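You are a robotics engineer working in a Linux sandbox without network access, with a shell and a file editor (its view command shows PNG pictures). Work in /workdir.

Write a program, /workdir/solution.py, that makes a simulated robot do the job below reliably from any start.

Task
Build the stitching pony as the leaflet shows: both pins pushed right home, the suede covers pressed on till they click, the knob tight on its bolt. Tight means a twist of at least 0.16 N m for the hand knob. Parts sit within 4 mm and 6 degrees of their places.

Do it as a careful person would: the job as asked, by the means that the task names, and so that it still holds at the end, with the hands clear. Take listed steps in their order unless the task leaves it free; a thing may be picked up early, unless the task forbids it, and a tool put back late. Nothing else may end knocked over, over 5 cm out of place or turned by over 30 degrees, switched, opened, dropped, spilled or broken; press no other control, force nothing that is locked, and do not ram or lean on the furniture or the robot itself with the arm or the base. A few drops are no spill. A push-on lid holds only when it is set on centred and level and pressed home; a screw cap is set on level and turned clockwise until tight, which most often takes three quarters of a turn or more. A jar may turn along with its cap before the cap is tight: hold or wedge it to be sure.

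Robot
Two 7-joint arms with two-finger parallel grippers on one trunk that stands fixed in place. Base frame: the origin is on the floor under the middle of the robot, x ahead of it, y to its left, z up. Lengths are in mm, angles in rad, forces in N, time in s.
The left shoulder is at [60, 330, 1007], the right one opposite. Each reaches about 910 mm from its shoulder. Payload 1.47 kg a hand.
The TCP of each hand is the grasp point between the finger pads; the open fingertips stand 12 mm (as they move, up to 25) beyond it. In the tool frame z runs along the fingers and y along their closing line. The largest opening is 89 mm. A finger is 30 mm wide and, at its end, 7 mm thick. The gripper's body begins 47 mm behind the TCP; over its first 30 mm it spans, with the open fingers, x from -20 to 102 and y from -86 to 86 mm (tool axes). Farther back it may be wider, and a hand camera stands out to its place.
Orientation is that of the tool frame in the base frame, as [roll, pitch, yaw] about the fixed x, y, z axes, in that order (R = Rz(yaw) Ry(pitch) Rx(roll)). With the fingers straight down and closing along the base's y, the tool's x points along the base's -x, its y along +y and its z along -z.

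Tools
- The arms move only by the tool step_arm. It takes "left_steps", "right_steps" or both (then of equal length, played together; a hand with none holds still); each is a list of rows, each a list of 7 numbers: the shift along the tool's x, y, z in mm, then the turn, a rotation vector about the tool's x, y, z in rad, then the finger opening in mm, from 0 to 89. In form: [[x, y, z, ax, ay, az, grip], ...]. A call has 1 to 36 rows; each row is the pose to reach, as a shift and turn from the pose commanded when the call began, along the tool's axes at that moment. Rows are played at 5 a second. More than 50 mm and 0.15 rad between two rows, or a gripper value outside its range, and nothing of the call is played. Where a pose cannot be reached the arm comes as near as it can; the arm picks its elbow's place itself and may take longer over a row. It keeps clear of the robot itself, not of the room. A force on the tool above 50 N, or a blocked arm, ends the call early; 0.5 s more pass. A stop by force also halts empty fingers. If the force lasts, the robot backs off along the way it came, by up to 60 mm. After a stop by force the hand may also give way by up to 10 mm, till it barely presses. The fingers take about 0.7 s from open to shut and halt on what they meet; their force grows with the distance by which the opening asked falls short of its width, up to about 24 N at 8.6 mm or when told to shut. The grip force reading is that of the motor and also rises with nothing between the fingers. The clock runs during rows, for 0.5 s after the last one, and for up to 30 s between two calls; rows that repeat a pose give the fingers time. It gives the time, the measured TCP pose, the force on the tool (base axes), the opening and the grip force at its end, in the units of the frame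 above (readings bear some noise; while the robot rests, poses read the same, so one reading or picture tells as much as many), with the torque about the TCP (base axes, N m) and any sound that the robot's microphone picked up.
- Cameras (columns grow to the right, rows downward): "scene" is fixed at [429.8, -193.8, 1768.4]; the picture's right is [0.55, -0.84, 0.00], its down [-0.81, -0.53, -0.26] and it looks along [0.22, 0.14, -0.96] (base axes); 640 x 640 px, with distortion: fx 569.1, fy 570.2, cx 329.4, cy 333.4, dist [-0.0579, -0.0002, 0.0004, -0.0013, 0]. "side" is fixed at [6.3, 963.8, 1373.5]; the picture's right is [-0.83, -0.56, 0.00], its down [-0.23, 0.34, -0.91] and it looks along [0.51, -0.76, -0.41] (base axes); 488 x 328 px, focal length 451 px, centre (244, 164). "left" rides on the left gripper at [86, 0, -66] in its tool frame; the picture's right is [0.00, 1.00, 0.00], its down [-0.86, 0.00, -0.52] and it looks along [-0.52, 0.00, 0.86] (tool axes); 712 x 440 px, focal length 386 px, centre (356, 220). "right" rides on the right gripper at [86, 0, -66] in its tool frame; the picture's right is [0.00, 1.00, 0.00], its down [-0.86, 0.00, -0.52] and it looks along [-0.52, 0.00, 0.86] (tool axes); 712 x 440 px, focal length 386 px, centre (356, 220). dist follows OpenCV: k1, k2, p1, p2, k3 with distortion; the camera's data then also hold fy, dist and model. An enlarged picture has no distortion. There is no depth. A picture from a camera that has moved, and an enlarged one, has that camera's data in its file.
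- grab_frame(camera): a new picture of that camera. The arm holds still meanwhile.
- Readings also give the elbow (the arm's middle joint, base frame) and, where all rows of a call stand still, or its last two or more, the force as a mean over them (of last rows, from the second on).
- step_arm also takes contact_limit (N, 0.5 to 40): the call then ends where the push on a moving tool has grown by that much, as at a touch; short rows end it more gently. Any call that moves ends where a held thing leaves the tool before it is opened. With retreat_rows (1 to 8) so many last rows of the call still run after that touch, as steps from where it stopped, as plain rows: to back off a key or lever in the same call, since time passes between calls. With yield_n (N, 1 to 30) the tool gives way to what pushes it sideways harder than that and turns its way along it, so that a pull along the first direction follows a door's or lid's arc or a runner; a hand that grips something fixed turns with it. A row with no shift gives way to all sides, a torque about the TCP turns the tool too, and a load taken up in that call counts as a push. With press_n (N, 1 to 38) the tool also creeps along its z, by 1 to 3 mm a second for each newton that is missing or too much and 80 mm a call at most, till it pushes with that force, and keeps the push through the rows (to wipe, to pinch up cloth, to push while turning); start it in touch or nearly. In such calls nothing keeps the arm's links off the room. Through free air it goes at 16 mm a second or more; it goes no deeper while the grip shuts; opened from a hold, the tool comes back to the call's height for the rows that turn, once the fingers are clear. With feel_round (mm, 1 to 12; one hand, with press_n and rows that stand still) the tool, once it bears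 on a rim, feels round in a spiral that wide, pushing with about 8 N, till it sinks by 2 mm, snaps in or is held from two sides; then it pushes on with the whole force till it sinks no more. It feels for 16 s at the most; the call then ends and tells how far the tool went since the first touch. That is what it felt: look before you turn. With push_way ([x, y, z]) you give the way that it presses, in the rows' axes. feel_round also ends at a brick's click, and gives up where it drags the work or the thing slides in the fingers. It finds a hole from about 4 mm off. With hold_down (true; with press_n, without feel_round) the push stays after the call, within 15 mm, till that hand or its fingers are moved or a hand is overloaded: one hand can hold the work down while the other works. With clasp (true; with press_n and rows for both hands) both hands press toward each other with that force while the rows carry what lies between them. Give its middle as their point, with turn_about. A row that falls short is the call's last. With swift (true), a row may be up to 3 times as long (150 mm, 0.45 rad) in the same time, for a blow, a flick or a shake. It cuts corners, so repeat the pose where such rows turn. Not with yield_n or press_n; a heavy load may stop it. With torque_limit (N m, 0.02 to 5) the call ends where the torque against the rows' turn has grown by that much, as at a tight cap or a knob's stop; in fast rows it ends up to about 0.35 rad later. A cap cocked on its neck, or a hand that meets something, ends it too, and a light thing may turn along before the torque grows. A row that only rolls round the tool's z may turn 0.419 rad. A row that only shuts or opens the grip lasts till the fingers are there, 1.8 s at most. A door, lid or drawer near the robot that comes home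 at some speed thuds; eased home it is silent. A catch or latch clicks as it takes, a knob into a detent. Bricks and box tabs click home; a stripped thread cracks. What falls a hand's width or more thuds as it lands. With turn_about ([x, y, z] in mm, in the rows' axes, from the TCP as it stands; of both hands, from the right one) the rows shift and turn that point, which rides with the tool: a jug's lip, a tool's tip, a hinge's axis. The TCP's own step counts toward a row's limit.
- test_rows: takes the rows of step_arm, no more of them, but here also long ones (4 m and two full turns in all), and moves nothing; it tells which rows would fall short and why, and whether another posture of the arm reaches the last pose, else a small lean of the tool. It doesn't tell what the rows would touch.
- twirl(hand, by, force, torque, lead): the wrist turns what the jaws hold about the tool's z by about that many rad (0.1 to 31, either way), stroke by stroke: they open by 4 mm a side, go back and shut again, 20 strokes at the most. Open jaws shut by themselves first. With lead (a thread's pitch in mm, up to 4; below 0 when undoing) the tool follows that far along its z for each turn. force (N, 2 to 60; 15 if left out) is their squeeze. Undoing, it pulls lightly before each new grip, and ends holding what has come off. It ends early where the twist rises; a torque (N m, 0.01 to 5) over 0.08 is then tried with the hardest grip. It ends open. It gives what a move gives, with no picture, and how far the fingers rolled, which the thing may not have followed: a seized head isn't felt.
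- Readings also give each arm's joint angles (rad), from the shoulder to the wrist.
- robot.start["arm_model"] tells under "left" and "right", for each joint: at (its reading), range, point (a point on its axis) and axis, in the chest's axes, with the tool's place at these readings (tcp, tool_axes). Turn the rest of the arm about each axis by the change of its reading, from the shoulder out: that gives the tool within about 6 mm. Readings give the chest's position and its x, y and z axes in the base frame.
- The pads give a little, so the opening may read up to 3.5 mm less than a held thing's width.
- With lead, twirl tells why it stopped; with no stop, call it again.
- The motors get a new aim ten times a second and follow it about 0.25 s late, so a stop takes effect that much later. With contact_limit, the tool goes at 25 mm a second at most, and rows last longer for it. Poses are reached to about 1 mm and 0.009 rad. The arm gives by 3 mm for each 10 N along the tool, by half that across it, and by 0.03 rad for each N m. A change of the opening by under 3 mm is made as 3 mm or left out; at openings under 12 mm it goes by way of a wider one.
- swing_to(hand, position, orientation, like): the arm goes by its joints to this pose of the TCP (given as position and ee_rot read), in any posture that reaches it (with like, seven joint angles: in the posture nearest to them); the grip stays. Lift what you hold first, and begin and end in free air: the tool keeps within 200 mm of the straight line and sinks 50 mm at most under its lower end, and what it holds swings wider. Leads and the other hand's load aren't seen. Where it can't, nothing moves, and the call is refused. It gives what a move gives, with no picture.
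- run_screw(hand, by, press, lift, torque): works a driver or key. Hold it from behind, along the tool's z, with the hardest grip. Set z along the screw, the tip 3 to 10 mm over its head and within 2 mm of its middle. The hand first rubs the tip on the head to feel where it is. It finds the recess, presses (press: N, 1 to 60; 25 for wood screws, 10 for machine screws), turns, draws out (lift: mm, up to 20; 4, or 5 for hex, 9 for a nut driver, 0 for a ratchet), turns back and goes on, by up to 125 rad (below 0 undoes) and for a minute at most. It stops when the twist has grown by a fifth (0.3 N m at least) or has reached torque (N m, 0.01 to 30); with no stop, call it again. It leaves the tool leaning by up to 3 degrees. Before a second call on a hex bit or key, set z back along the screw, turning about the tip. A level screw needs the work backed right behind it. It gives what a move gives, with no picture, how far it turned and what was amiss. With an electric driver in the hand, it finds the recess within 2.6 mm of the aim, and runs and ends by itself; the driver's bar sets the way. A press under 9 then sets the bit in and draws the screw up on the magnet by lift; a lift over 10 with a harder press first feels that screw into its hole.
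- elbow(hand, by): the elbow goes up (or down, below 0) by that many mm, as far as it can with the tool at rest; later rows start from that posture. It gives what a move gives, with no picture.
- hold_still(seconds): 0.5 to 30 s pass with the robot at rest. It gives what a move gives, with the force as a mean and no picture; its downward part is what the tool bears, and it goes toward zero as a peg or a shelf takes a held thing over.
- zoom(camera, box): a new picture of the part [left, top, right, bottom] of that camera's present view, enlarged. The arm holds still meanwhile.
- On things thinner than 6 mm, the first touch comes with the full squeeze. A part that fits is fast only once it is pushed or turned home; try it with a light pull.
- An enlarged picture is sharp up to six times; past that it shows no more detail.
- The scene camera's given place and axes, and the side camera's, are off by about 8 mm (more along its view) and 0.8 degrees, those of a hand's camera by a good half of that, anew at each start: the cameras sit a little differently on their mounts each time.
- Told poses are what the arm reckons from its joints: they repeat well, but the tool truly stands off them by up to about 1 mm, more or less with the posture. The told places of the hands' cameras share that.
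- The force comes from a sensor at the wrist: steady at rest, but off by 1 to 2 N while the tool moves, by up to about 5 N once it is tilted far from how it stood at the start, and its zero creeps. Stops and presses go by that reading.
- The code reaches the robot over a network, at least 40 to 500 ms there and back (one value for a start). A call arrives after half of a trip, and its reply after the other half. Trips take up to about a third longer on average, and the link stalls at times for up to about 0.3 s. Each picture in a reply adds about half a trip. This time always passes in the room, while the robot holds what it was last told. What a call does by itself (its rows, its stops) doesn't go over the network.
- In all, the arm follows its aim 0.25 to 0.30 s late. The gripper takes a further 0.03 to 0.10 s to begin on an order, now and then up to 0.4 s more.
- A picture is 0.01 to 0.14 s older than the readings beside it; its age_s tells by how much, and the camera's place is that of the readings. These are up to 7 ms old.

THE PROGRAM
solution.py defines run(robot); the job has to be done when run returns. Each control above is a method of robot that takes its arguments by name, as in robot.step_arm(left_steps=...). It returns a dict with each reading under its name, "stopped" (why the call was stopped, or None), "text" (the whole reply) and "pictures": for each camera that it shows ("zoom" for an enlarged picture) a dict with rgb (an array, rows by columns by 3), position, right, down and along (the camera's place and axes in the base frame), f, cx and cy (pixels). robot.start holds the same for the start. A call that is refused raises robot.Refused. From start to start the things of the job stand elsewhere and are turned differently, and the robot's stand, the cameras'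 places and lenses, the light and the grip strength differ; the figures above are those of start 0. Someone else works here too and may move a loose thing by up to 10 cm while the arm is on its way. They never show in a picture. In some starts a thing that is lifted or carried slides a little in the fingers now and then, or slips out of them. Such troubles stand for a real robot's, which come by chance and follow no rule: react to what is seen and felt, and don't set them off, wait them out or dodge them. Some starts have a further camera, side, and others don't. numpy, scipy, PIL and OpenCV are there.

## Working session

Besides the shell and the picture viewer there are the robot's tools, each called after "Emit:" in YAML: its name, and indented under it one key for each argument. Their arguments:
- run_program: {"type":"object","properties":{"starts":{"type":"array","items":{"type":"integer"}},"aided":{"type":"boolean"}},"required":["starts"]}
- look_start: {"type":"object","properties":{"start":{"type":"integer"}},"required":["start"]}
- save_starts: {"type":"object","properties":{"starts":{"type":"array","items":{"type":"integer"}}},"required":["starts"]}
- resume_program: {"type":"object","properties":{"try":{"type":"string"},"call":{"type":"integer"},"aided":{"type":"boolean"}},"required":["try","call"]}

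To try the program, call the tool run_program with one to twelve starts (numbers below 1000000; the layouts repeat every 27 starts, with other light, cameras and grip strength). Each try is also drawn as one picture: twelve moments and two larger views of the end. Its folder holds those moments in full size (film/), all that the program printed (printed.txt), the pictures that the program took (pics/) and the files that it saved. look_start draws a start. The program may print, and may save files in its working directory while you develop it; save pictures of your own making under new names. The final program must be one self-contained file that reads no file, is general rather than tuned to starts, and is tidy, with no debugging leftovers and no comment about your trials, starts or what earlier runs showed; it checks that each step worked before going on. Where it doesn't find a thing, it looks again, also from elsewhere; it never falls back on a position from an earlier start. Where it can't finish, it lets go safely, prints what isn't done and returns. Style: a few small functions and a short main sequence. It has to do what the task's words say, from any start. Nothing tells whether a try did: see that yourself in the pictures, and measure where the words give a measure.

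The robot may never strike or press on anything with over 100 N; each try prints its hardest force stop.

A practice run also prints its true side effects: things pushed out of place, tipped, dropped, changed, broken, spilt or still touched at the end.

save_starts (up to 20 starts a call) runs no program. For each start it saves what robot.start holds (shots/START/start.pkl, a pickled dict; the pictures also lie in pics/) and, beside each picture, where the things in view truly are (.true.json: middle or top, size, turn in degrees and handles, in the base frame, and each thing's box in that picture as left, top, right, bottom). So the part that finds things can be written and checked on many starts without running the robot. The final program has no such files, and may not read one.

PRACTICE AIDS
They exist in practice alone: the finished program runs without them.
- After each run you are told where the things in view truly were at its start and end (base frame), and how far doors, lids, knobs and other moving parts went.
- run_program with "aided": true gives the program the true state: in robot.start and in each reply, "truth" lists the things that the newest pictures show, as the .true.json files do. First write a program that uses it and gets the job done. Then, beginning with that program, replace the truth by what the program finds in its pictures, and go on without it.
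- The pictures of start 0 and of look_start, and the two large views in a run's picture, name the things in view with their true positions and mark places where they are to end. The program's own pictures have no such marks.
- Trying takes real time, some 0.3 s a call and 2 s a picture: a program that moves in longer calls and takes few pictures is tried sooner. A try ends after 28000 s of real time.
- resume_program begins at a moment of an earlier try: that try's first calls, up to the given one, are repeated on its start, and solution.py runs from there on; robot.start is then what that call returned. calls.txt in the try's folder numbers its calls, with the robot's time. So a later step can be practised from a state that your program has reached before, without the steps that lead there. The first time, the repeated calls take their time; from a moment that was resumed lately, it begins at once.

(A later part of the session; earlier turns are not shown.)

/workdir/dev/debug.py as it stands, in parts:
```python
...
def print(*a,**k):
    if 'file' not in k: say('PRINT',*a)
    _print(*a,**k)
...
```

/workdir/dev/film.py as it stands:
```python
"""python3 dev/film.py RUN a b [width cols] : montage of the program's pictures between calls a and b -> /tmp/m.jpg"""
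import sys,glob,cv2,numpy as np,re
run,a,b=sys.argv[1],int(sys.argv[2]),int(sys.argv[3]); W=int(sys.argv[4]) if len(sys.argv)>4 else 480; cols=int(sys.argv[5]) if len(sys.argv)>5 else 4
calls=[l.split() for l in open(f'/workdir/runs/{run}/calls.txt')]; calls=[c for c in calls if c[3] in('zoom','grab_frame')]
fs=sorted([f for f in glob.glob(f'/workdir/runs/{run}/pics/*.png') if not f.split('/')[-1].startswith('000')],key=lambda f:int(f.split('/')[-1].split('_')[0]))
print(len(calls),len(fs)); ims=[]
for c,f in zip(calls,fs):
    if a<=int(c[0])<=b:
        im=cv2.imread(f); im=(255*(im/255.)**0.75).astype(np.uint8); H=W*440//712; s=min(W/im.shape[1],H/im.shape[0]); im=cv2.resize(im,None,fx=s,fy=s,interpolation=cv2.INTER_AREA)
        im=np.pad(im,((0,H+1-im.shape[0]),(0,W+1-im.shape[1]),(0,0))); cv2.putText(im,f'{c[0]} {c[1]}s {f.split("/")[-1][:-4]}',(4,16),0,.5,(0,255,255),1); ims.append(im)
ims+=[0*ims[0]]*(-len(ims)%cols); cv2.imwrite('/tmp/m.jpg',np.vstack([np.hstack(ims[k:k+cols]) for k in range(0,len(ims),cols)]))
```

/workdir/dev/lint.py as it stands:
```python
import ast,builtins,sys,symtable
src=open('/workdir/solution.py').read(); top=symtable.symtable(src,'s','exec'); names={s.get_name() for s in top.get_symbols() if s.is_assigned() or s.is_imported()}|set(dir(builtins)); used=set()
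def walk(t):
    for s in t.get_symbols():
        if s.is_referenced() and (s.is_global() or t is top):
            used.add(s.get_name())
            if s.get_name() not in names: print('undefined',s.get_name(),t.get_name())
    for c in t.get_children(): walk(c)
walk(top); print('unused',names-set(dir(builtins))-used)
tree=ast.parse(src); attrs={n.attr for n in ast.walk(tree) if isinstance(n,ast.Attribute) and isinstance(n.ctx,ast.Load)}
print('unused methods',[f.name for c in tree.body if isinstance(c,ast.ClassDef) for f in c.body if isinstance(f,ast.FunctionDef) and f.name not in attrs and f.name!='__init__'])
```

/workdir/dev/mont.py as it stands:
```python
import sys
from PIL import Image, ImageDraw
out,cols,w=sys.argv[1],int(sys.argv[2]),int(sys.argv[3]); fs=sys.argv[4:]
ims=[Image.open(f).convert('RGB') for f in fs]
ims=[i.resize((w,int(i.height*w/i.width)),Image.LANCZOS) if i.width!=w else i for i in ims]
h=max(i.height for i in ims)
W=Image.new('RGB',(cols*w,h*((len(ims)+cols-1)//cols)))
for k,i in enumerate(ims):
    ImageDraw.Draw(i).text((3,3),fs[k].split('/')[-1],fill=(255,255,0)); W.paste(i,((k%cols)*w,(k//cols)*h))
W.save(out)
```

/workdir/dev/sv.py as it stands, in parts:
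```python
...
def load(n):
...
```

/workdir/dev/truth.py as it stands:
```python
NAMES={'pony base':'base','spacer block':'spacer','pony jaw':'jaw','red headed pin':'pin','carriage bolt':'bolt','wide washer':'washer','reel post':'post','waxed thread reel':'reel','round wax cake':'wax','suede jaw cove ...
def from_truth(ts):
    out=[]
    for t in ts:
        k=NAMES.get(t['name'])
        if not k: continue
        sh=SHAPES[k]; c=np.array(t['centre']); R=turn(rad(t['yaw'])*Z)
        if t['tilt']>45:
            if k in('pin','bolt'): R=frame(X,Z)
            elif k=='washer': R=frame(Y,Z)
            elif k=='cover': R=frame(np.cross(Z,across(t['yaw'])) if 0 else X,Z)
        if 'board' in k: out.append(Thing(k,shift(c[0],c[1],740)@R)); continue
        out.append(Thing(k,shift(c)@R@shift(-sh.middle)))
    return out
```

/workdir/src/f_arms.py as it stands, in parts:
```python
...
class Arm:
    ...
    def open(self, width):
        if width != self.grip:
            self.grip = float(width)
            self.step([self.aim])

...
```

```bash
cd /workdir && cp -r src dev/old/src_051 && cat dev/exp7.py | head -70; diff dev/old/src_untangle/k_fitting.py dev/old/src_044/k_fitting.py | head -60; for r in runs/04[5-8]*; do echo == $r; grep -v "find\|recheck\|load " $r/log.txt | tail -22 | cut -c1-170; done | tail -70
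```

```text
RESUME='/workdir/runs/045_start88/ck52.pkl'
def both(tag,a,b): say(tag,'F',a.read('force'),'w',a.read('width'),'other F',b.read('force'),'M',(100*b.read('moment')@b.T[:3,:3]).round(),'w',b.read('width'),'apart',(a.T-b.T)[:3,3])
@wrap('persist')
def _(old,cell,step,*args):
    if step is survey: return
    cover=[c for c in cell.loose('cover') if caught_in(cell,c)][0]; bolt=caught_in(cell,cover)
    locate(cell,cover); say('axis',bolt.T[:3,2],bolt.T[:3,3])
    bolt.T=frame((-0.96,0.25,-0.12),Z,(510.6,156.6,760.6))
    a,b=cell.left,cell.right
    st=Station(a,cover,cover.T,60*Z); st.prices[:,st.widths<50]=np.inf; st.prices+=6*(1+st.tools[...,2,2])
    plan=cheapest([(st,st)]); rel=inv(cover.T)@bolt.T; cell.things.remove(bolt)
    grasp=grip(plan,cover); cover.T=a.T@inv(grasp); a.carry(cover); a.line(shift(0,0,260)@a.aim,8)
    # bolt pointing to the right, opening down
    x=cover.T[:3,:3].T@(cover.T@rel)[:3,2]; s=np.sign(x[0])
    goal=frame(Z,-Y*s,(520,90,1010))
    a.go(goal@inv(a.hold)); a.reserve(a.T)
    bolt.T=cover.T@rel; cell.things.append(bolt)
    views=[b.look(bolt.middle,170,np.array(d)) for d in ((-1,-.6,0.1),(-.2,-.8,.7))]
    m=best_fit([bolt.at(bolt.T@turn(k*0.3*Z)@turn(j*0.1*X)) for k in range(5) for j in (-1,0,1)],views,LOOSE,(8,6,*FINE),cell.known(bolt)); bolt.T=m.thing.T; say('rel',(inv(cover.T)@bolt.T)[:3,3],m.share); shot(views,[bolt,cover],'fit')
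    axis=bolt.T[:3,2]; side=max([k*bolt.T[:3,j] for j in (0,1) for k in SIDES],key=lambda v:v[2])
    tool=frame(-axis,side,apply(bolt.T,(0,0,13.5+fingertip(10))))
    b.open(24); b.go(tool@shift(0,0,-90),tool,but=[bolt]); shot([b.picture()],[bolt],'pull'); b.line(tool,5,contact_limit=5); b.open(0); both('held',a,b)
    A,B=a.aim,b.aim; up=cover.T[:3,2]
    for k in range(1,9):
        a.line(shift(3*k*up)@A,2); both(f'pull {3*k}',a,b)
        if k%2==0:
            for ang in (0.3,-0.3,0):
                b.line(B@turn(ang*Z)); both(f'  twist {ang}',a,b)
            shot([a.picture(),b.picture(),cell.picture(cover.middle,80)],[],'pull')
    for k in range(9,16):
        a.line(shift(3*k*up)@A,2); both(f'pull {3*k}',a,b)
    shot([a.picture(),b.picture(),cell.picture(cover.middle,80)],[],'pull')
    raise SystemExit
[843 1408s c298]   push 10 short 21.0 side [ 0.3 -0.8  0. ] F [0.  0.2 1.4] w 54.9
[848 1415s c299]     > stopped in row 10 (left hand): CONTACT
[848 1415s c299]   push 10 short 21.2 side [ 0.7 -0.6 -0. ] F [-0.2  0.4  0.6] w 54.9
[853 1421s c300]     > stopped in row 10 (left hand): CONTACT
[853 1421s c300]   push 10 short 21.0 side [ 0.7 -1.3  0. ] F [ 0.3 -0.1  1. ] w 54.9
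[855 1424s c300] PRINT Starting this step afresh: the cover doesn't go in
== runs/046_start88
[113 208s c13]   > stops so far: 1, the hardest at 52 N
[113 208s c13] pull 24 F [1.7 3.5 4.7] w 54.9 other F [-1.5 -4.7 -2.6] M [  8. -31.  -4.] w 0.0 apart [-12.7 -25.6  38.6]
[114 210s c13]   > stops so far: 1, the hardest at 52 N
[114 210s c13]   twist 0.3 F [4.5 3.4 5.9] w 54.9 other F [-4.3 -4.3 -3.5] M [ -1. -19. -37.] w 0.0 apart [-11.9 -25.3  39.3]
[115 212s c13]   > stops so far: 1, the hardest at 52 N
[115 212s c13]   twist -0.3 F [-1.5  1.6  5.8] w 54.9 other F [ 2.  -2.7 -3.7] M [ 18. -13.  10.] w 0.0 apart [-19.3 -20.5  41.9]
[116 213s c13]   > stops so far: 1, the hardest at 52 N
[116 213s c13]   twist 0 F [2.6 0.3 1.8] w 54.9 other F [-1.6 -1.5  0.3] M [  5. -32.  -0.] w 0.0 apart [-16.3 -22.   40.4]
[120 216s c13]   > stops so far: 1, the hardest at 52 N
[120 216s c13] pull 27 F [ 0.1  0.  -1.1] w 54.9 other F [ 0.3 -1.1  3.3] M [  7. -46.  -1.] w 0.0 apart [-16.9 -25.7  41.2]
[121 218s c13]   > stops so far: 1, the hardest at 52 N
[121 218s c13] pull 30 F [-0.2 -0.1 -1.1] w 54.9 other F [ 0.2 -1.1  3.3] M [  6. -46.  -2.] w 0.0 apart [-17.7 -24.9  44.5]
[122 219s c13]   > stops so far: 1, the hardest at 52 N
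[122 219s c13] pull 33 F [ 0.   0.  -1.3] w 54.9 other F [ 0.3 -1.1  3.3] M [  7. -47.  -3.] w 0.0 apart [-17.7 -25.   48.6]
[123 220s c13]   > stops so far: 1, the hardest at 52 N
[123 220s c13] pull 36 F [-0.1  0.  -1.4] w 54.9 other F [ 0.1 -1.1  3.5] M [  4. -49.  -2.] w 0.0 apart [-17.5 -24.8  52. ]
[124 221s c13]   > stops so far: 1, the hardest at 52 N
[124 221s c13] pull 39 F [ 0.   0.1 -1. ] w 54.9 other F [ 0.5 -1.   3.3] M [ 10. -46.  -2.] w 0.0 apart [-16.8 -24.   55.1]
[125 222s c13]   > stops so far: 1, the hardest at 52 N
[125 222s c13] pull 42 F [ 0.1  0.1 -0.9] w 54.9 other F [ 0.3 -1.1  3.3] M [  6. -46.  -2.] w 0.0 apart [-16.9 -24.4  58.5]
[126 223s c13]   > stops so far: 1, the hardest at 52 N
[126 223s c13] pull 45 F [-0.2 -0.1 -1.2] w 54.9 other F [ 0.3 -1.1  3.3] M [  6. -46.  -2.] w 0.0 apart [-16.9 -24.2  62.1]
== runs/047_start88
[52 106s c1] LOCATE cover
[58 118s c3] axis [ 1. -0.  0.] [442.5 167.2 756. ]
[58 118s c3] Traceback (most recent call last):
  File "solution.py", line 2258, in _
    try: old(robot)
         ~~~^^^^^^^
  File "solution.py", line 2123, in run
    persist(cell, build, kind)
    ~~~~~~~^^^^^^^^^^^^^^^^^^^
  File "solution.py", line 2148, in new
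    def new(*a,**k): return f(old,*a,**k)
                            ~^^^^^^^^^^^^
  File "solution.py", line 2272, in _
    assert bolt.T[0,2]<0
           ^^^^^^^^^^^^^
AssertionError

== runs/048_start88
[89 175s c6] pull 9 F [ 2.5  0.2 -8.4] w 54.9 other F [-2.5 -1.6 10.8] M [ 39. -39.  -2.] w 8.0 apart [ 9.2 47.7 18.8]
[90 176s c6] pull 12 F [  2.3   0.7 -10.8] w 54.9 other F [-2.7 -2.1 13.2] M [ 33. -32.  -1.] w 8.0 apart [ 9.6 47.4 20.6]
[91 178s c6]   twist 0.3 F [  1.4   0.6 -10.2] w 54.9 other F [-1.1 -2.3 13. ] M [ 43. -41.  -8.] w 8.0 apart [ 8.5 49.1 18.1]
[92 179s c6]   twist -0.3 F [ 1.3  0.5 -8.1] w 54.9 other F [-1.1 -1.7 10.5] M [ 25. -28.  -3.] w 8.0 apart [ 7.1 49.2 20.8]
[93 181s c6]   twist 0 F [-0.1 -0.6 -7.1] w 54.9 other F [ 0.  -0.7  9.5] M [ 26. -42.  -8.] w 8.0 apart [ 8.2 49.2 21.6]
[97 182s c6] pull 15 F [  0.   -0.7 -10.7] w 54.9 other F [ 0.1 -1.1 13. ] M [ 33. -35.  -2.] w 8.0 apart [ 7.8 47.2 25.5]
[98 184s c6] pull 18 F [ -0.1   0.5 -13.1] w 54.9 other F [ 0.2 -1.9 15.5] M [ 34. -22.  -0.] w 8.0 apart [ 7.9 48.2 27.9]
[99 185s c6]   twist 0.3 F [ -0.3   0.8 -11.2] w 54.9 other F [ 0.4 -2.2 13.5] M [ 36. -37. -12.] w 8.0 apart [ 8.1 48.7 26.2]
[100 187s c6]   twist -0.3 F [ -2.4  -1.2 -11.2] w 54.9 other F [ 2.2 -0.2 13.8] M [-15. -41.   6.] w 8.0 apart [ 5.7 49.3 27.1]
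[101 188s c6]   twist 0 F [-2.6 -1.4 -9.9] w 54.9 other F [ 2.4 -0.2 12.2] M [ -3. -22.   2.] w 8.0 apart [ 6.6 49.5 28.2]
[105 190s c7] pull 21 F [ -2.3  -1.4 -12.1] w 54.9 other F [ 2.3  0.  14.9] M [ -6. -21.   5.] w 8.0 apart [ 6.7 47.1 30.9]
[106 191s c7] pull 24 F [ -2.6  -1.2 -14.7] w 54.9 other F [ 2.5 -0.3 17. ] M [ -9. -13.   7.] w 8.0 apart [ 6.5 47.4 32.7]
[107 192s c7]   twist 0.3 F [ -1.8  -1.1 -13.3] w 54.9 other F [ 1.7 -0.3 16.1] M [ 15. -37. -10.] w 8.0 apart [ 7.7 47.7 31.6]
[108 194s c7]   twist -0.3 F [ -6.2  -2.8 -14.2] w 54.9 other F [ 6.4  1.4 16.2] M [-56. -49.  22.] w 8.4 apart [ 3.6 49.5 32.3]
[109 195s c7]   twist 0 F [ -5.2  -1.5 -12.5] w 54.9 other F [ 4.9  0.2 15. ] M [-29. -27.  10.] w 8.0 apart [ 5.6 48.7 33.3]
[113 197s c7] pull 27 F [ -5.3  -1.9 -15.3] w 54.9 other F [ 5.2  0.4 17.4] M [-25. -20.  13.] w 8.0 apart [ 5.3 46.9 36. ]
[114 198s c7] pull 30 F [ -5.8  -2.7 -17.6] w 54.9 other F [ 6.   1.1 20.1] M [-28. -19.  15.] w 8.0 apart [ 5.7 46.9 37.9]
[115 200s c7] pull 33 F [ -6.2  -3.  -20. ] w 54.9 other F [ 6.   1.5 22.8] M [-37. -19.  16.] w 8.0 apart [ 5.7 47.2 40. ]
[116 201s c7] pull 36 F [ -8.4  -4.9 -14.5] w 54.9 other F [ 8.4  3.6 17. ] M [-44. -48.  31.] w 8.8 apart [ 5.4 45.8 48.3]
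[117 202s c7] pull 39 F [ -8.6  -5.2 -15.6] w 54.9 other F [ 8.4  3.9 17.7] M [-44. -53.  31.] w 8.8 apart [ 5.3 46.1 49.6]
[118 203s c7] pull 42 F [ -9.4  -5.4 -14.9] w 54.9 other F [ 9.1  4.2 16.9] M [-26. -56.  29.] w 8.8 apart [ 5.7 46.2 53.4]
[119 204s c7] pull 45 F [ -9.6  -6.2 -13.9] w 54.9 other F [ 9.5  4.6 16.2] M [-17. -57.  28.] w 8.8 apart [ 5.5 46.4 56.5]
```

```bash
cd /workdir && python3 dev/film.py 049_start115 0 2000 200 12 >/dev/null; ls runs/049_start115/pics | grep png | sort -n | tail -14 | tr '\n' ' '; python3 dev/mont.py /tmp/m.jpg 3 640 $(ls runs/049_start115/pics/*.png | sort -t/ -k4 -n | tail -6); python3 - <<'EOF'
import json,glob
ts={}
for f in glob.glob('/workdir/shots/7/pics/*.true.json'):
    d=json.load(open(f))
    for t in (d if isinstance(d,list) else d['things']): ts[t['name'],tuple(t['centre'])]=t
for t in ts.values():
    if 'cover' in t['name'] or 'bolt' in t['name'] or 'jaw b' in t['name']: print(t)
EOF
```

```text
660_left.png 662_left.png 667_right.png 671_right.png 677_left.png 679_left.png 682_left.png 686_left.png 691_right.png 693_right.png 698_left.png 700_left.png 704_left.png 707_left.png {'name': 'carriage bolt', 'centre': [474.0, 167.0, 755.0], 'size': [22.0, 22.0, 96.0], 'yaw': -155.0, 'tilt': 97, 'foot_top_z': [738.0, 773.0], 'box': [326, 147, 339, 200]}
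{'name': 'suede jaw cover', 'centre': [699.0, 100.0, 753.0], 'size': [15.0, 55.0, 25.0], 'yaw': -90.0, 'tilt': 86, 'foot_top_z': [740.0, 766.0], 'box': [259, 316, 310, 355]}
{'name': 'suede jaw cover', 'centre': [515.0, 156.0, 762.0], 'size': [15.0, 55.0, 25.0], 'yaw': 175.0, 'tilt': 7, 'foot_top_z': [749.0, 776.0], 'box': [292, 191, 353, 218]}
{'name': 'jaw board', 'centre': [585.0, 240.0, 758.0], 'size': [240.0, 260.0, 37.0], 'yaw': -90.0, 'tilt': 0, 'foot_top_z': [740.0, 777.0], 'box': [282, 134, 552, 354]}
```

View /tmp/m.jpg

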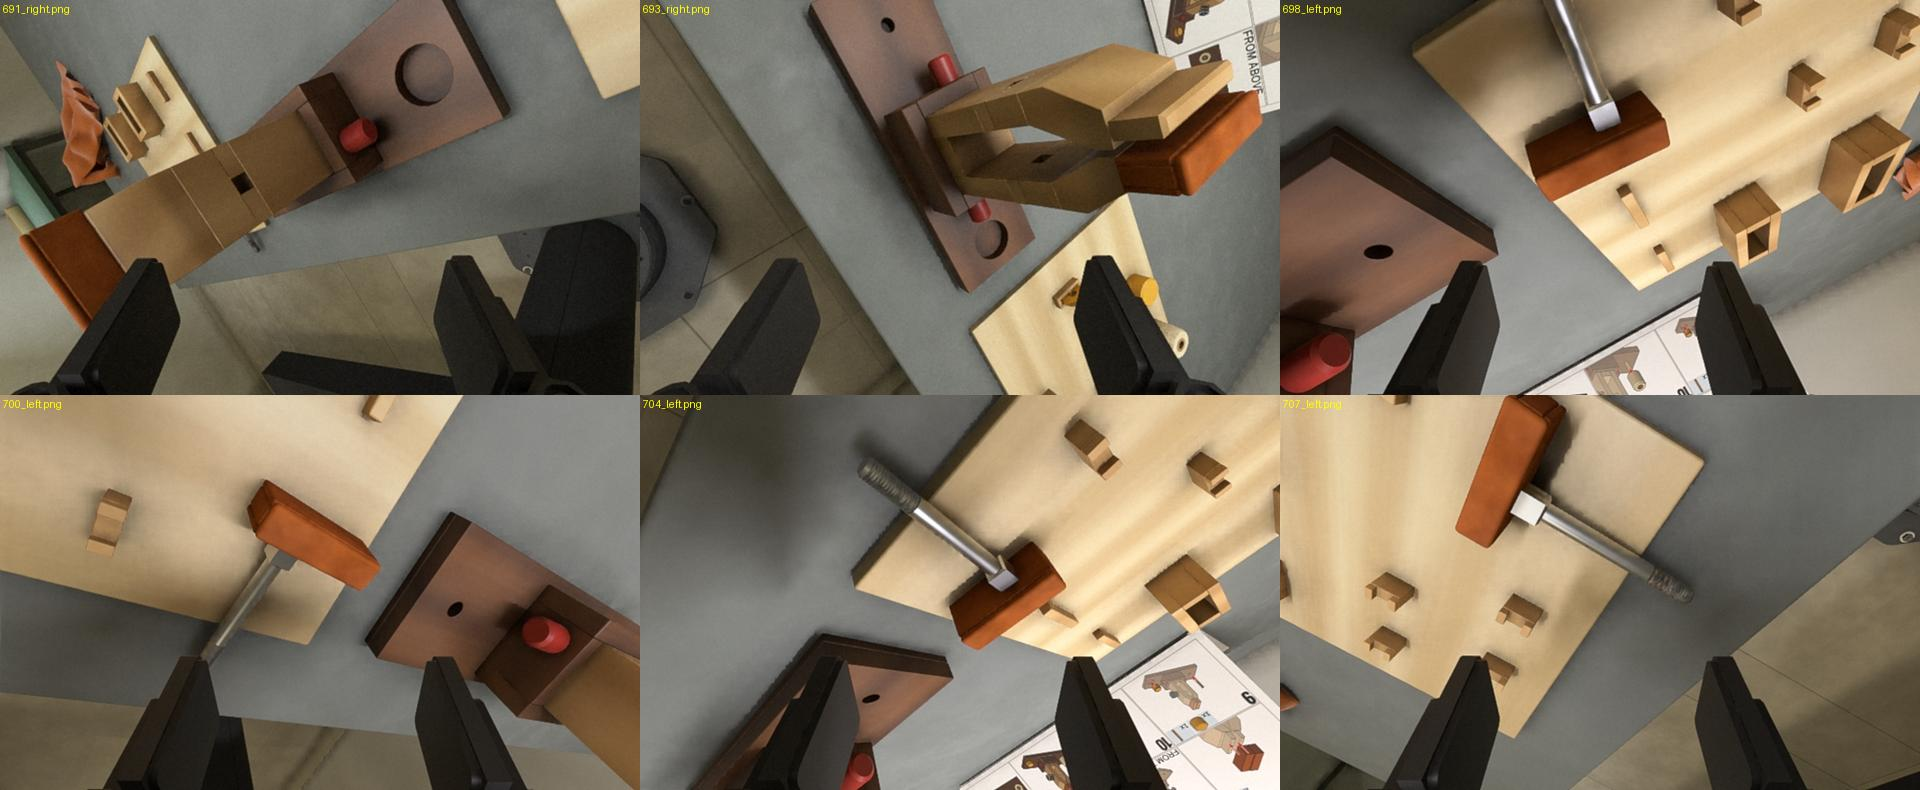

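```bash
cd /workdir && md5sum solution.py && ls src dev dev/old | head -100 && wc -l src/* && diff -r src dev/old/src_049 | head -400
```

```text
4fbb7739661f9db2bb4d0a6da7fbae03  solution.py
dev:
__pycache__
build.py
bundle.py
cal.py
ck
clean.py
core0.py
ctx.sh
debug.py
ed.py
exp.py
exp7.py
fake.py
film.py
find2.py
find3.py
fit0.py
hue.py
lab.py
lg.sh
lint.py
load2.py
load3.py
load4.py
mont.py
old
p1.py
p3.py
pics.py
q1.py
rec.py
rel.py
s1.py
scene.py
show.py
show.sh
slid.py
slides.py
sv.py
sw.py
t1.py
truth.py
zoomev.py

dev/old:
src_041
src_042
src_043
src_044
src_049
src_051
src_0800
src_1100
src_1230
src_1400
src_shove
src_untangle

src:
a_geometry.py
b_parts.py
c_vision.py
d_find.py
e_kinematics.py
f_arms.py
g_grasps.py
h_look.py
i_seats.py
j_hands.py
k_fitting.py
z_main.py
   238 src/a_geometry.py
   107 src/b_parts.py
   157 src/c_vision.py
   239 src/d_find.py
    84 src/e_kinematics.py
   307 src/f_arms.py
   128 src/g_grasps.py
   198 src/h_look.py
   226 src/i_seats.py
   147 src/j_hands.py
   185 src/k_fitting.py
   157 src/z_main.py
  2173 total
diff -r src/b_parts.py dev/old/src_049/b_parts.py
99,104d98
< def hand_corners(width):
<     points = np.r_[fingers(width).corners, palm(width).corners]
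<     return points[ConvexHull(points).vertices]
< 
< 
< @functools.cache
diff -r src/c_vision.py dev/old/src_049/c_vision.py
106d105
< FIXED = trust(0.0001, 0.05)
diff -r src/g_grasps.py dev/old/src_049/g_grasps.py
25c25
<     "cover": [((0, 0, 15), Y, 54.5, 0), ((0, 0, 15), X, 14.5, 0.3), ((0, 0, 12), Z, 24.4, 0.3), ((0, 0, 8), Y, 54.5, 1.5)],
---
>     "cover": [((0, 0, 15), Y, 54.5, 0), ((0, 0, 15), X, 14.5, 0.3), ((0, 0, 12), Z, 24.4, 0.3)],
28c28
<     "knob": [((0, 0, 19), axis, 35.8, 0) for axis in (X, Y)] + [((0, 0, 13), axis, 35.8, 1.5) for axis in (X, Y)],
---
>     "knob": [((0, 0, 19), axis, 35.8, 0) for axis in (X, Y)],
30c30
<     "wax": [((0, 0, 19), Y, 35.8, 0), ((0, 0, 21.5), Y, 35.8, 0.5), ((0, 0, 10), Y, 35.8, 1.5)],
---
>     "wax": [((0, 0, 19), Y, 35.8, 0), ((0, 0, 21.5), Y, 35.8, 0.5)],
58c58
<     def __init__(self, arm, thing, T, way, choice=None, floor=TABLE):
---
>     def __init__(self, arm, thing, T, way, choice=None):
62,64c62
<         heights = self.tools[..., 2, 3] - floor
<         for width in np.unique(self.widths):
<             heights[:, self.widths == width] += (self.tools[:, self.widths == width, 2, :3] @ hand_corners(round(width)).T).min(-1)
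---
>         heights = (self.tools[..., 2, :3] @ palm(50).spread(40).T).min(-1) + self.tools[..., 2, 3] - TABLE
diff -r src/h_look.py dev/old/src_049/h_look.py
93,122d92
< def by_camera(views):
<     return [[view for view in views if view.lens is each] for each in dict.fromkeys(view.lens for view in views)]
< 
< 
< def fit_afresh(free, views, movers, radius):
<     """Fit with the movers set farther and farther aside till the views agree, as a fit can get caught on the wrong edges."""
<     things, start, options = [thing for thing in free if thing.kind != "lens"], {thing: thing.T for thing in free}, []
<     for step in (0 * Z, *ring(radius, 0, 6), *ring(2 * radius, 0, 10)):
<         for thing, T in start.items():
<             thing.T = shift(step * (thing in movers)) @ T
<         fit(free, views, (18, 12, 8, 5, 3, 2))
<         share = np.concatenate([confirmed(thing, views, things) for thing in things]).mean()
<         options.append((share, {thing: thing.T for thing in free}))
<         if share > 0.7:
<             break
<     for thing, T in max(options, key=lambda option: option[0])[1].items():
<         thing.T = T
< 
< 
< def first_calibration(things, views):
<     """Place the things by the hands' cameras, whose mounts are known best, and then each camera by the things."""
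<     (scene, *_), *hands = cameras = by_camera(views)
<     before = np.array([thing.middle for thing in things])
<     fit_afresh({**dict.fromkeys(things, LEVEL), **{own[0].lens: MOUNT for own in hands}}, sum(hands, []), things, 25)
<     error = np.median([thing.middle for thing in things] - before, axis=0)
<     scene.lens.T = shift(error @ scene.told[:3, :3]) @ scene.lens.T
<     for own in cameras:
<         fit_afresh({**dict.fromkeys(things, FIXED), own[0].lens: MOUNT}, own, [own[0].lens], 9)
< 
< 
125,126c95,96
<     for own in by_camera(views):
<         set_grey(own)
---
>     for each in {view.lens for view in views}:
>         set_grey([view for view in views if view.lens is each])
128c98
<     first_calibration((*plain, cell.base), views)
---
>     calibrate((*plain, cell.base), views, (25, 18, 12, 8, 5, 3))
139c109
<     """Find all things and calibrate the cameras; once more if a hand's camera then doesn't confirm the base's place."""
---
>     """Find all things and calibrate the cameras; once more if the base has been moved meanwhile."""
150c120
<     if repeats and any(confirmed(cell.base, own, cell.known()).mean() < 0.6 for own in by_camera(close)):
---
>     if repeats and confirmed(cell.base, close, cell.known()).mean() < 0.6:
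170,178d139
< def usual_pose(cell, thing, share):
<     """The thing's pose, settled where pictures hardly tell: the wax stands upright, and a cradled bolt's neck lies square."""
<     if thing.kind == "wax" and thing.T[2, 2] < -0.9 and share < 0.8:
<         return thing.T @ turn(np.pi * X, thing.shape.middle)
<     square = thing.kind == "bolt" and np.abs(thing.T[2, :2]).max() > 0.9
<     cradled = square and any(norm(held.middle - thing.middle) < 5 for held in held_near(cell, thing))
<     return frame(thing.T[:3, 2], Z, thing.T[:3, 3]) if cradled else thing.T
< 
< 
196c157,159
<             return cell.move(thing, usual_pose(cell, found, share))
---
>             square = thing.kind == "bolt" and np.abs(found.T[2, :2]).max() > 0.9
>             cradled = square and any(norm(held.middle - found.middle) < 5 for held in held_near(cell, found))
>             return cell.move(thing, frame(found.T[:3, 2], Z, found.T[:3, 3]) if cradled else found.T)
diff -r src/i_seats.py dev/old/src_049/i_seats.py
29c29
< STANDS = {"spacer": (Z, -Z, X, Y), "cover": (Z, -Z, X), "pin": (X, Z), "bolt": (X, Z), "knob": (Z, Y), "post": (Z, X), "wax": (Z, X)}
---
> STANDS = {"spacer": (Z, -Z, X, Y), "cover": (Z, -Z, X), "pin": (X, Z), "bolt": (X, Z), "knob": (Z, -Z), "post": (Z, X)}
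38c38
<         self.spare, self.floor = SPARE.get(kind, 0) if host else 0, TABLE if carrier else lowest(SHAPES[kind], place[None])[0]
---
>         self.spare = SPARE.get(kind, 0) if host else 0
65c65
<         station = Station(arm, thing, T, -(self.depth + STANDOFF + SAG * (not self.steady)) * self.axis, choice, self.floor)
---
>         station = Station(arm, thing, T, -(self.depth + STANDOFF + SAG * (not self.steady)) * self.axis, choice)
73,74c73,74
< def open_seats(cell, kind, but=None):
<     """The places on the pony that no part of this kind has taken, but for the given one."""
---
> def open_seats(cell, kind):
>     """The places on the pony where a part of this kind is still missing."""
78c78
<         if not any(np.allclose(thing.place, S @ place) for thing in cell.built(kind) if thing is not but):
---
>         if not any(np.allclose(thing.place, S @ place) for thing in cell.built(kind)):
146,147c146
<         same_side_up = (seat.T[2, :3] @ SYMMETRIES[thing.kind][:, :3, :3] @ thing.T[2, :3]).max() > 0.9
<         return seat.price + there + min(on, 12 + 12 * same_side_up + sum(min(offer.min(), 5) for offer in offers[seat].values()))
---
>         return seat.price + there + min(on, 12 + sum(min(offer.min(), 5) for offer in offers[seat].values()))
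diff -r src/z_main.py dev/old/src_049/z_main.py
6d5
< SHAKEN = 2  # how far a pin may work its way out before it is pushed again
108,115d106
< def mend(cell, pin):
<     """Push a pin in again if the work on the bolt has shaken it out. Gives whether it is home."""
<     (seat,) = open_seats(cell, "pin", pin)
<     if see_sunk(cell, pin, [seat]) and seat.short(pin) > SHAKEN:
<         press(cell, pin, seat)
<     return is_home(pin, seat)
< 
< 
151,152d141
<             for pin in cell.built("pin") if kind == "knob" else ():
<                 persist(cell, mend, pin)
```

```bash
cd /workdir && cat dev/debug.py && cat dev/build.py && cat src/z_main.py
```

```text
import os,sys,time,pickle,traceback
exec(open('/workdir/dev/truth.py').read())
np.set_printoptions(precision=1,suppress=True,linewidth=200)
class D: n=0; cell=None; depth=0; truth=[]; pics=0
LOG=open('log.txt','w')
def say(*a):
    print(f"[{D.n} {D.cell.state['clock']:.0f}s c{time.process_time():.0f}]"+' '*D.depth,*a,file=LOG,flush=True)
_print=print
def print(*a,**k):
    if 'file' not in k: say('PRINT',*a)
    _print(*a,**k)
REC=open('rec.pkl','wb')
def rec(**k): pickle.dump(dict(k,n=D.n),REC); REC.flush()
def slim(cell): return {k:v for k,v in cell.state.items() if k.startswith(('left_','right_','clock'))}
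def wrap(name,owner=None):
    def deco(f):
        old=getattr(owner,name) if owner else globals()[name]
        def new(*a,**k): return f(old,*a,**k)
        setattr(owner,name,new) if owner else globals().__setitem__(name,new)
    return deco
@wrap('call',Cell)
def _(old,cell,c,**k):
    D.n+=1; D.cell=cell; before={a.name:(a.joints,a.aim) for a in cell.arms}; t0=cell.state['clock']
    try: r=old(cell,c,**k)
    except Trouble as e: say('REFUSED',str(e)[:150]); rec(what='refused',control=c,args=k,before=before,text=str(e)); raise
    if r.get('pictures'): D.pics+=1; rec(what='picture',k=D.pics,cam=k['camera'],pic={a:b for a,b in list(r['pictures'].values())[0].items() if a!='rgb'},state=slim(cell))
    else: rec(what='move',control=c,args=k,before=before,state=slim(cell),dt=cell.state['clock']-t0,stopped=r['stopped'])
    if r.get('truth'): D.truth=r['truth']
    extra=' | '.join(l for l in r['text'].split('\n') if l and not l.startswith(('left_','right_','clock','chest','right joints','left joints','taken','truth')))
    if extra and (c=='step_arm' or c=='swing_to' and r['stopped']): say('  >',extra.split('; the commanded')[0].replace('the force on the tool changed by as much as was asked','CONTACT')[:260])
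    return r
def terr(t):
    c=[np.array(x['centre']) for x in D.truth if NAMES.get(x['name'])==t.kind]
    return f" true{t.middle-min(c,key=lambda p:norm(p-t.middle))}" if c else ''
def shot(views,things,tag,but=()):
    ims=[]
    for v in views[:4]:
        im=np.clip(255*(v.levels[0]/255.)**0.75,0,255).astype(np.uint8); im=cv2.resize(im,None,fx=1.5,fy=1.5,interpolation=cv2.INTER_CUBIC)
        for t,col in zip(things,((0,255,0),(0,200,255),(255,0,255),(255,255,0))*5):
            P=apply(t.T,t.shape.outline(apply(inv(t.T),v.eye))[:,:3])
            if not len(P): continue
            P=P[in_sight(P,v.eye,[o for o in D.cell.known(t,*but)+v.blockers])]; uv,z=v.project(P)
            for u in (uv[(z>20)&v.covers(uv)]+.5)*1.5-.5: cv2.circle(im,(int(u[0]*16),int(u[1]*16)),16,col,-1,cv2.LINE_AA,4)
        ims.append(im if im.shape[0]<=660 else cv2.resize(im,(im.shape[1]*660//im.shape[0],660),interpolation=cv2.INTER_AREA))
    if ims: cv2.imwrite(f'd{D.n:04d}_{tag}.jpg',np.hstack([np.pad(i,((0,660-i.shape[0]),(0,0),(0,0))) for i in ims])[...,::-1],[1,85])
@wrap('__init__',View)
def _(old,v,*a,**k): old(v,*a,**k); v.k=D.pics
def pack(t): return (t.kind,t.T,t.place,t.sure,t.fast)
def dump(what,views,t,**k):
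    c=D.cell; rec(what=what,views=[(v.k,v.lens.T,v.lens.kind) for v in views],things=[pack(x) for x in c.things],thing=pack(t),index=c.things.index(t) if t in c.things else None,truth=D.truth,arms=[(a.T,a.hold,a.span,a.load and c.things.index(a.load)) for a in c.arms],**k)
def delta(t,T0): return f"d{t.middle-apply(T0,t.shape.middle)} r{np.degrees(rotvec(t.T@inv(T0)))}"
def share(t,views): c,o=D.cell.looks_of(t); m=confirmed(c,views,o); return f"share {m.mean():.2f}/{len(m)}"
@wrap('find')
def _(old,kind,views,*a,**k):
    t,s=old(kind,views,*a,**k); dump('find',views,t,area=a[0],share=s); say('find',kind,t.middle,'up',t.T[2,:3].round(2).tolist(),f'{s:.2f}',len(views),'views'+terr(t))
    if D.depth and len(views)<=4: shot(views,[t],'find_'+kind.replace(' ','_'),[x for x in D.cell.things if x not in a[1]])
    return t,s
@wrap('recheck')
def _(old,cell,t,views,*a):
    T0=t.T; dump('recheck',views,t,weight=a[0],poses=a[1:])
    try: old(cell,t,views,*a)
    finally: say('recheck',t.kind,delta(t,T0),share(t,views),len(views),'views'+terr(t)); (shot(views,[t],'re_'+t.kind.replace(' ','_')) if t.place is None else 0)
@wrap('see_load')
def _(old,arm,views,seat=None):
    t=arm.load; T0=t.T; dump('load',views,t,arm=arm.name); old(arm,views,seat); R=arm.T[:3,:3]
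    say('load',t.kind,'tool d',(t.middle-apply(T0,t.shape.middle))@R,'r',np.degrees(rotvec(t.T@inv(T0)))@R,share(t,views),len(views),'views'+terr(t))
    shot(views,[t]+[x for x in D.cell.built('base',*RESTS) if norm(x.middle-t.middle)<300],'load_'+t.kind)
@wrap('push')
def _(old,arm,tool,axis,force,pace=1.6):
    r=old(arm,tool,axis,force,pace); e=arm.T[:3,3]-tool[:3,3]
    say(f'push {force} short {-e@axis:.1f} side',e-axis*(e@axis),'F',arm.read('force'),'w',arm.read('width')); return r
@wrap('click')
def _(old,arm,t,tool,axis,reach):
    r=old(arm,t,tool,axis,reach); say('click',r,t.fast,'short %.1f'%((tool-arm.T)[:3,3]@axis),'F',arm.read('force')); return r
@wrap('start_thread')
def _(old,arm,idle):
    r=old(arm,idle); say('thread',r,'idle',idle,'F',arm.read('force')); return r
@wrap('screw')
def _(old,arm,angle,*a,**k):
    r=old(arm,angle,*a,**k); say(f"screw {angle:.2f} -> {r[0]:.2f} Mz {arm.read('moment')@arm.T[:3,2]:.3f} F",arm.read('force')@arm.T[:3,:3],'w',arm.read('width'),'at',arm.T[:3,3],'q7',arm.joints[6].round(2),'elbow',arm.read('elbow')); return r
@wrap('grip')
def _(old,plan,t):
    say('grip',t.kind,plan.arm.name,f'price {plan.price:.1f} w {plan.width}','z',plan.start[:3,2].round(2).tolist(),'->',plan.end[:3,2].round(2).tolist(),'local',(inv(t.T)@plan.start)[:3,3])
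    try: return old(plan,t)
    finally: say(' width',plan.arm.read('width'),'F',plan.arm.read('force'))
@wrap('withdraw')
def _(old,arm,t,seat):
    old(arm,t,seat); say(f'rest {t.kind} short {seat.short(t):.1f} fast {t.fast}')
@wrap('swing',Arm)
def _(old,arm,goal):
    t=arm.cell.state['clock']; old(arm,goal); e=np.abs(arm.joints-goal).max()
    d=norm(arm.chain.forward(arm.joints)[1]-arm.chain.forward(goal)[1],axis=1).max()
    if d>60: say(f'swing {arm.name} ended {e:.1f} rad, {d:.0f} mm off')
def nest(name):
    @wrap(name)
    def _(old,*a,**k):
        say(name.upper(),*[x.kind if isinstance(x,(Thing,Seat)) else x for x in a if isinstance(x,(Thing,Seat,str))],*[f'STAGE {x.T[:3,3]} up{x.T[2,:3]}' for x in a if isinstance(x,Seat) and x.carrier is not D.cell.base]); D.depth+=1
        try: return old(*a,**k)
        finally: D.depth-=1
for name in ('locate','put','steady','press','tighten','set_down','clear_hands','install','lay_base'): nest(name)
def keep(cell):
    T=cell.things
    pickle.dump(dict(n=D.n,things=[(t.kind,t.T,t.place,t.sure,t.fast) for t in T],arms=[(a.lens.T,a.lens.grey,a.grip,a.mount,a.aim) for a in cell.arms],scene=(cell.scene.lens.T,cell.scene.lens.grey),start=D.start,state={k:v for k,v in cell.state.items() if k!='pictures'}),open(f'ck{D.n}.pkl','wb'))
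    say('checkpoint',D.n)
def restore(robot,path):
    d=pickle.load(open(path,'rb')); now=dict(robot.start); robot.start.update(d['start']); D.start=d['start']; cell=D.cell=Cell(robot); D.n=d['n']; cell.state.update(d['state']); cell.state.update(now)
    for k,T,p,s,f in d['things']: t=Thing(k,T); t.place,t.sure,t.fast=p,s,f; cell.things.append(t)
    cell.base=cell.things[0]; cell.front=table_front(cell)[0]; [cell.add(t,t.place) for t in cell.built(*RESTS)[:1]]; cell.scene.lens.T,cell.scene.lens.grey=d['scene']
    for a,x in zip(cell.arms,d['arms']): a.lens.T,a.lens.grey,a.grip,a.mount,a.aim=x; a.T=a.reading()
    return cell
@wrap('clear_hands')
def _(old,cell):
    D.troubles=getattr(D,'troubles',0)+1
    if D.troubles>getattr(D,'most',14) or cell.state['clock']>3000: raise SystemExit('dev stop')
    old(cell)
@wrap('persist')
def _(old,cell,step,*a):
    if getattr(D,'resumed',0) and (step is survey or a and not cell.loose(*a)): return
    if getattr(D,'stop',None) in a: raise Trouble('dev stop')
    old(cell,step,*a); keep(cell)
@wrap('run')
def _(old,robot):
    global Cell
    if RESUME:
        cell=restore(robot,RESUME); rec(what='start',start=D.start); D.resumed=1; Cell=lambda r:cell
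    else:
        rec(what='start',start={k:v for k,v in robot.start.items() if k!='truth'}); D.start={k:v for k,v in robot.start.items() if k!='truth'}; D.cell=type('C',(),dict(state=robot.start))
    try: old(robot)
    except SystemExit: _print('DEV STOP')
    except Exception: say(traceback.format_exc()); _print('CRASH',traceback.format_exc()[-300:])
    import resource; _print('cpu',round(time.process_time()),'MB',resource.getrusage(0).ru_maxrss//1024)
RESUME=None
import glob,sys
def source(extra=(),main=True):
    fs=sorted(glob.glob('/workdir/src/*.py'))
    if not main: fs=[f for f in fs if 'z_main' not in f]
    return ''.join(open(f).read() for f in fs)+''.join('\n\n'+open(f).read() for f in extra)
if __name__=='__main__':
    open('/workdir/solution.py','w').write(source(sys.argv[1:]))


# ---------------------------------------------------------------- the job

ORDER = ("spacer", "jaw", "jaw", "pin", "pin", "cover", "cover", "bolt", "washer", "knob", "wax", "post", "reel")
SHAKEN = 2  # how far a pin may work its way out before it is pushed again


def stage_load(arm, lift):
    """Put the load on a free spot that this hold can serve, letting go so high above it."""
    thing, choice, seats = arm.load, (inv(arm.hold)[None], np.array([arm.span]), np.zeros(1)), {}
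    for seat in stages(arm.cell, thing):
        seat.place = shift(0, 0, lift) @ seat.place
        seats[station := seat.station(arm, thing, choice)] = seat
        station.prices += seat.price / 2
    if seats and (plan := cheapest([(station, station) for station in seats])):
        put(plan, seats[plan.target])


def set_down(arm):
    """Put the load on a free spot, or failing that right below."""
    for lift in (0, 6, 14):
        with contextlib.suppress(Trouble):
            if arm.load:
                stage_load(arm, lift)
    if arm.load:
        if "reach" in (arm.line(shift(0, 0, TABLE - arm.T[2, 3]) @ arm.aim, 4, contact_limit=5) or ""):
            raise Trouble(f"there is no place to put the {arm.load.kind} down")
        let_go(arm)


def clear_hands(cell):
    """Let go of everything safely and park the arms."""
    for arm in sorted(cell.arms, key=lambda arm: bool(arm.load)):
        arm.reserve()
        if arm.span is not None and (not arm.load or arm.load.fast):
            let_go(arm)
        elif not arm.parked:
            arm.back_off()
        if arm.load:
            set_down(arm)
        with contextlib.suppress(Trouble):
            arm.park()
    cell.park()


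def fetch(cell, thing, seats):
    """Move a part to one of the seats; failing that, to a stage for a new grasp, or else make room round it. Gives the seat."""
    if thing.kind == "cover" and (other := stuck_in(cell, thing)):
        locate(cell, other)
        raise Trouble(f"the {other.kind} seems to be stuck in the cover")
    other = burden(cell, thing) or hindrance(cell, thing, seats)
    found = not other and plan_move(cell, thing, seats)
    if not found and (other := other or neighbour(cell, thing)):
        locate(cell, thing := other)
        found = plan_move(cell, thing, [])
    if not found:
        raise Trouble(f"no hand can get at the {thing.kind}")
    pick(found[0], thing)
    put(*found)
    return found[1]


def lay_base(cell):
    """Turn the base so that each hand can work on one of its ends. Gives whether it lies so."""
    locate(cell, cell.base)
    seats = base_seats(cell)
    if base_price(cell, cell.base.T) < seats[0].price + 1.5:
        cell.base.place = np.eye(4)
        return True
    fetch(cell, cell.base, seats)


def is_home(thing, seat):
    if thing.kind == "knob":
        return seat.short(thing) < -5
    return thing.fast if thing.kind == "cover" else seat.short(thing) < (7 if thing.kind in ("bolt", "washer") else 3.5)


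def install(cell, kind):
    """Work on the next loose part of this kind. Gives whether it is built."""
    thing, seats = next_part(cell, kind)
    cell.snapping = thing if kind == "cover" else None
    if not see_sunk(cell, thing, seats):
        locate(cell, thing)
        see_sunk(cell, thing, seats)
    seat = min(seats, key=lambda seat: seat.short(thing))
    if not thing.fast and (kind == "knob" or not is_home(thing, seat) and seat.short(thing) > ENOUGH.get(kind, 0)):
        if (seat := fetch(cell, thing, seats)) not in seats:
            return False
    if kind == "knob":
        tighten(cell, thing, seat)
    elif kind in ENOUGH and not thing.fast and (kind == "cover" or seat.short(thing) > 1.5) and seat.short(thing) < ENOUGH[kind] + 3:
        press(cell, thing, seat)
    if not is_home(thing, seat):
        raise Trouble(f"the {kind} isn't home")
    if kind != "knob":
        thing.T = cell.base.T @ seat.place
    cell.add(thing, seat.place)
    return True


def build(cell, kind):
    """Work toward one more part of this kind, on a base that lies well. Gives whether it is built."""
    return (cell.built("base") or lay_base(cell)) and install(cell, kind)


def mend(cell, pin):
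    """Push a pin in again if the work on the bolt has shaken it out. Gives whether it is home."""
    (seat,) = open_seats(cell, "pin", pin)
    if see_sunk(cell, pin, [seat]) and seat.short(pin) > SHAKEN:
        press(cell, pin, seat)
    return is_home(pin, seat)


def recover(cell, seen):
    """Clear the hands, and look again for what has got out of sight and for the base."""
    clear_hands(cell)
    if cell.built(*RESTS):
        locate(cell, cell.base)
    elif cell.built("base"):
        cell.base.place = None
    for thing in seen:
        if not thing.sure:
            with contextlib.suppress(Trouble):
                locate(cell, thing)


def persist(cell, step, *arguments):
    """Repeat a step until it tells that it is done, and start afresh after each trouble."""
    troubled = False
    for _ in range(14):
        try:
            if troubled:
                recover(cell, seen)
            troubled, seen = False, cell.known()
            if step(cell, *arguments):
                return
        except (Trouble, ValueError) as trouble:
            print(f"Starting this step afresh: {trouble}")
            troubled = True
    raise Trouble("it failed too often")


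def run(robot):
    cell = Cell(robot)
    try:
        persist(cell, survey)
        for kind in ORDER:
            persist(cell, build, kind)
            for pin in cell.built("pin") if kind == "knob" else ():
                persist(cell, mend, pin)
        print("The pony is built.")
    except Trouble as trouble:
        print(f"Stopped, as {trouble}. Not done:", ", ".join(ORDER[len(cell.built(*RESTS)):]))
    with contextlib.suppress(Trouble):
        clear_hands(cell)
```

```bash
cd /workdir && python3 dev/build.py && python3 dev/lint.py; echo 'SHAKEN=-5' > dev/force_mend.py && python3 dev/build.py dev/debug.py dev/force_mend.py && tail -5 solution.py && ls runs | tail -15 && free -m
```

```text
unused {'run', 'across'}
unused methods []
    import resource; _print('cpu',round(time.process_time()),'MB',resource.getrusage(0).ru_maxrss//1024)
RESUME=None


SHAKEN=-5
045_start88
046_start88
047_start88
048_start88
049_start115
050_start20
050_start21
050_start22
050_start23
050_start24
050_start25
050_start26
050_start30
050_start31
050_start32
               total        used        free      shared  buff/cache   available
Mem:            3984         427        3009          13         844        3557
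Swap:              0           0           0
```

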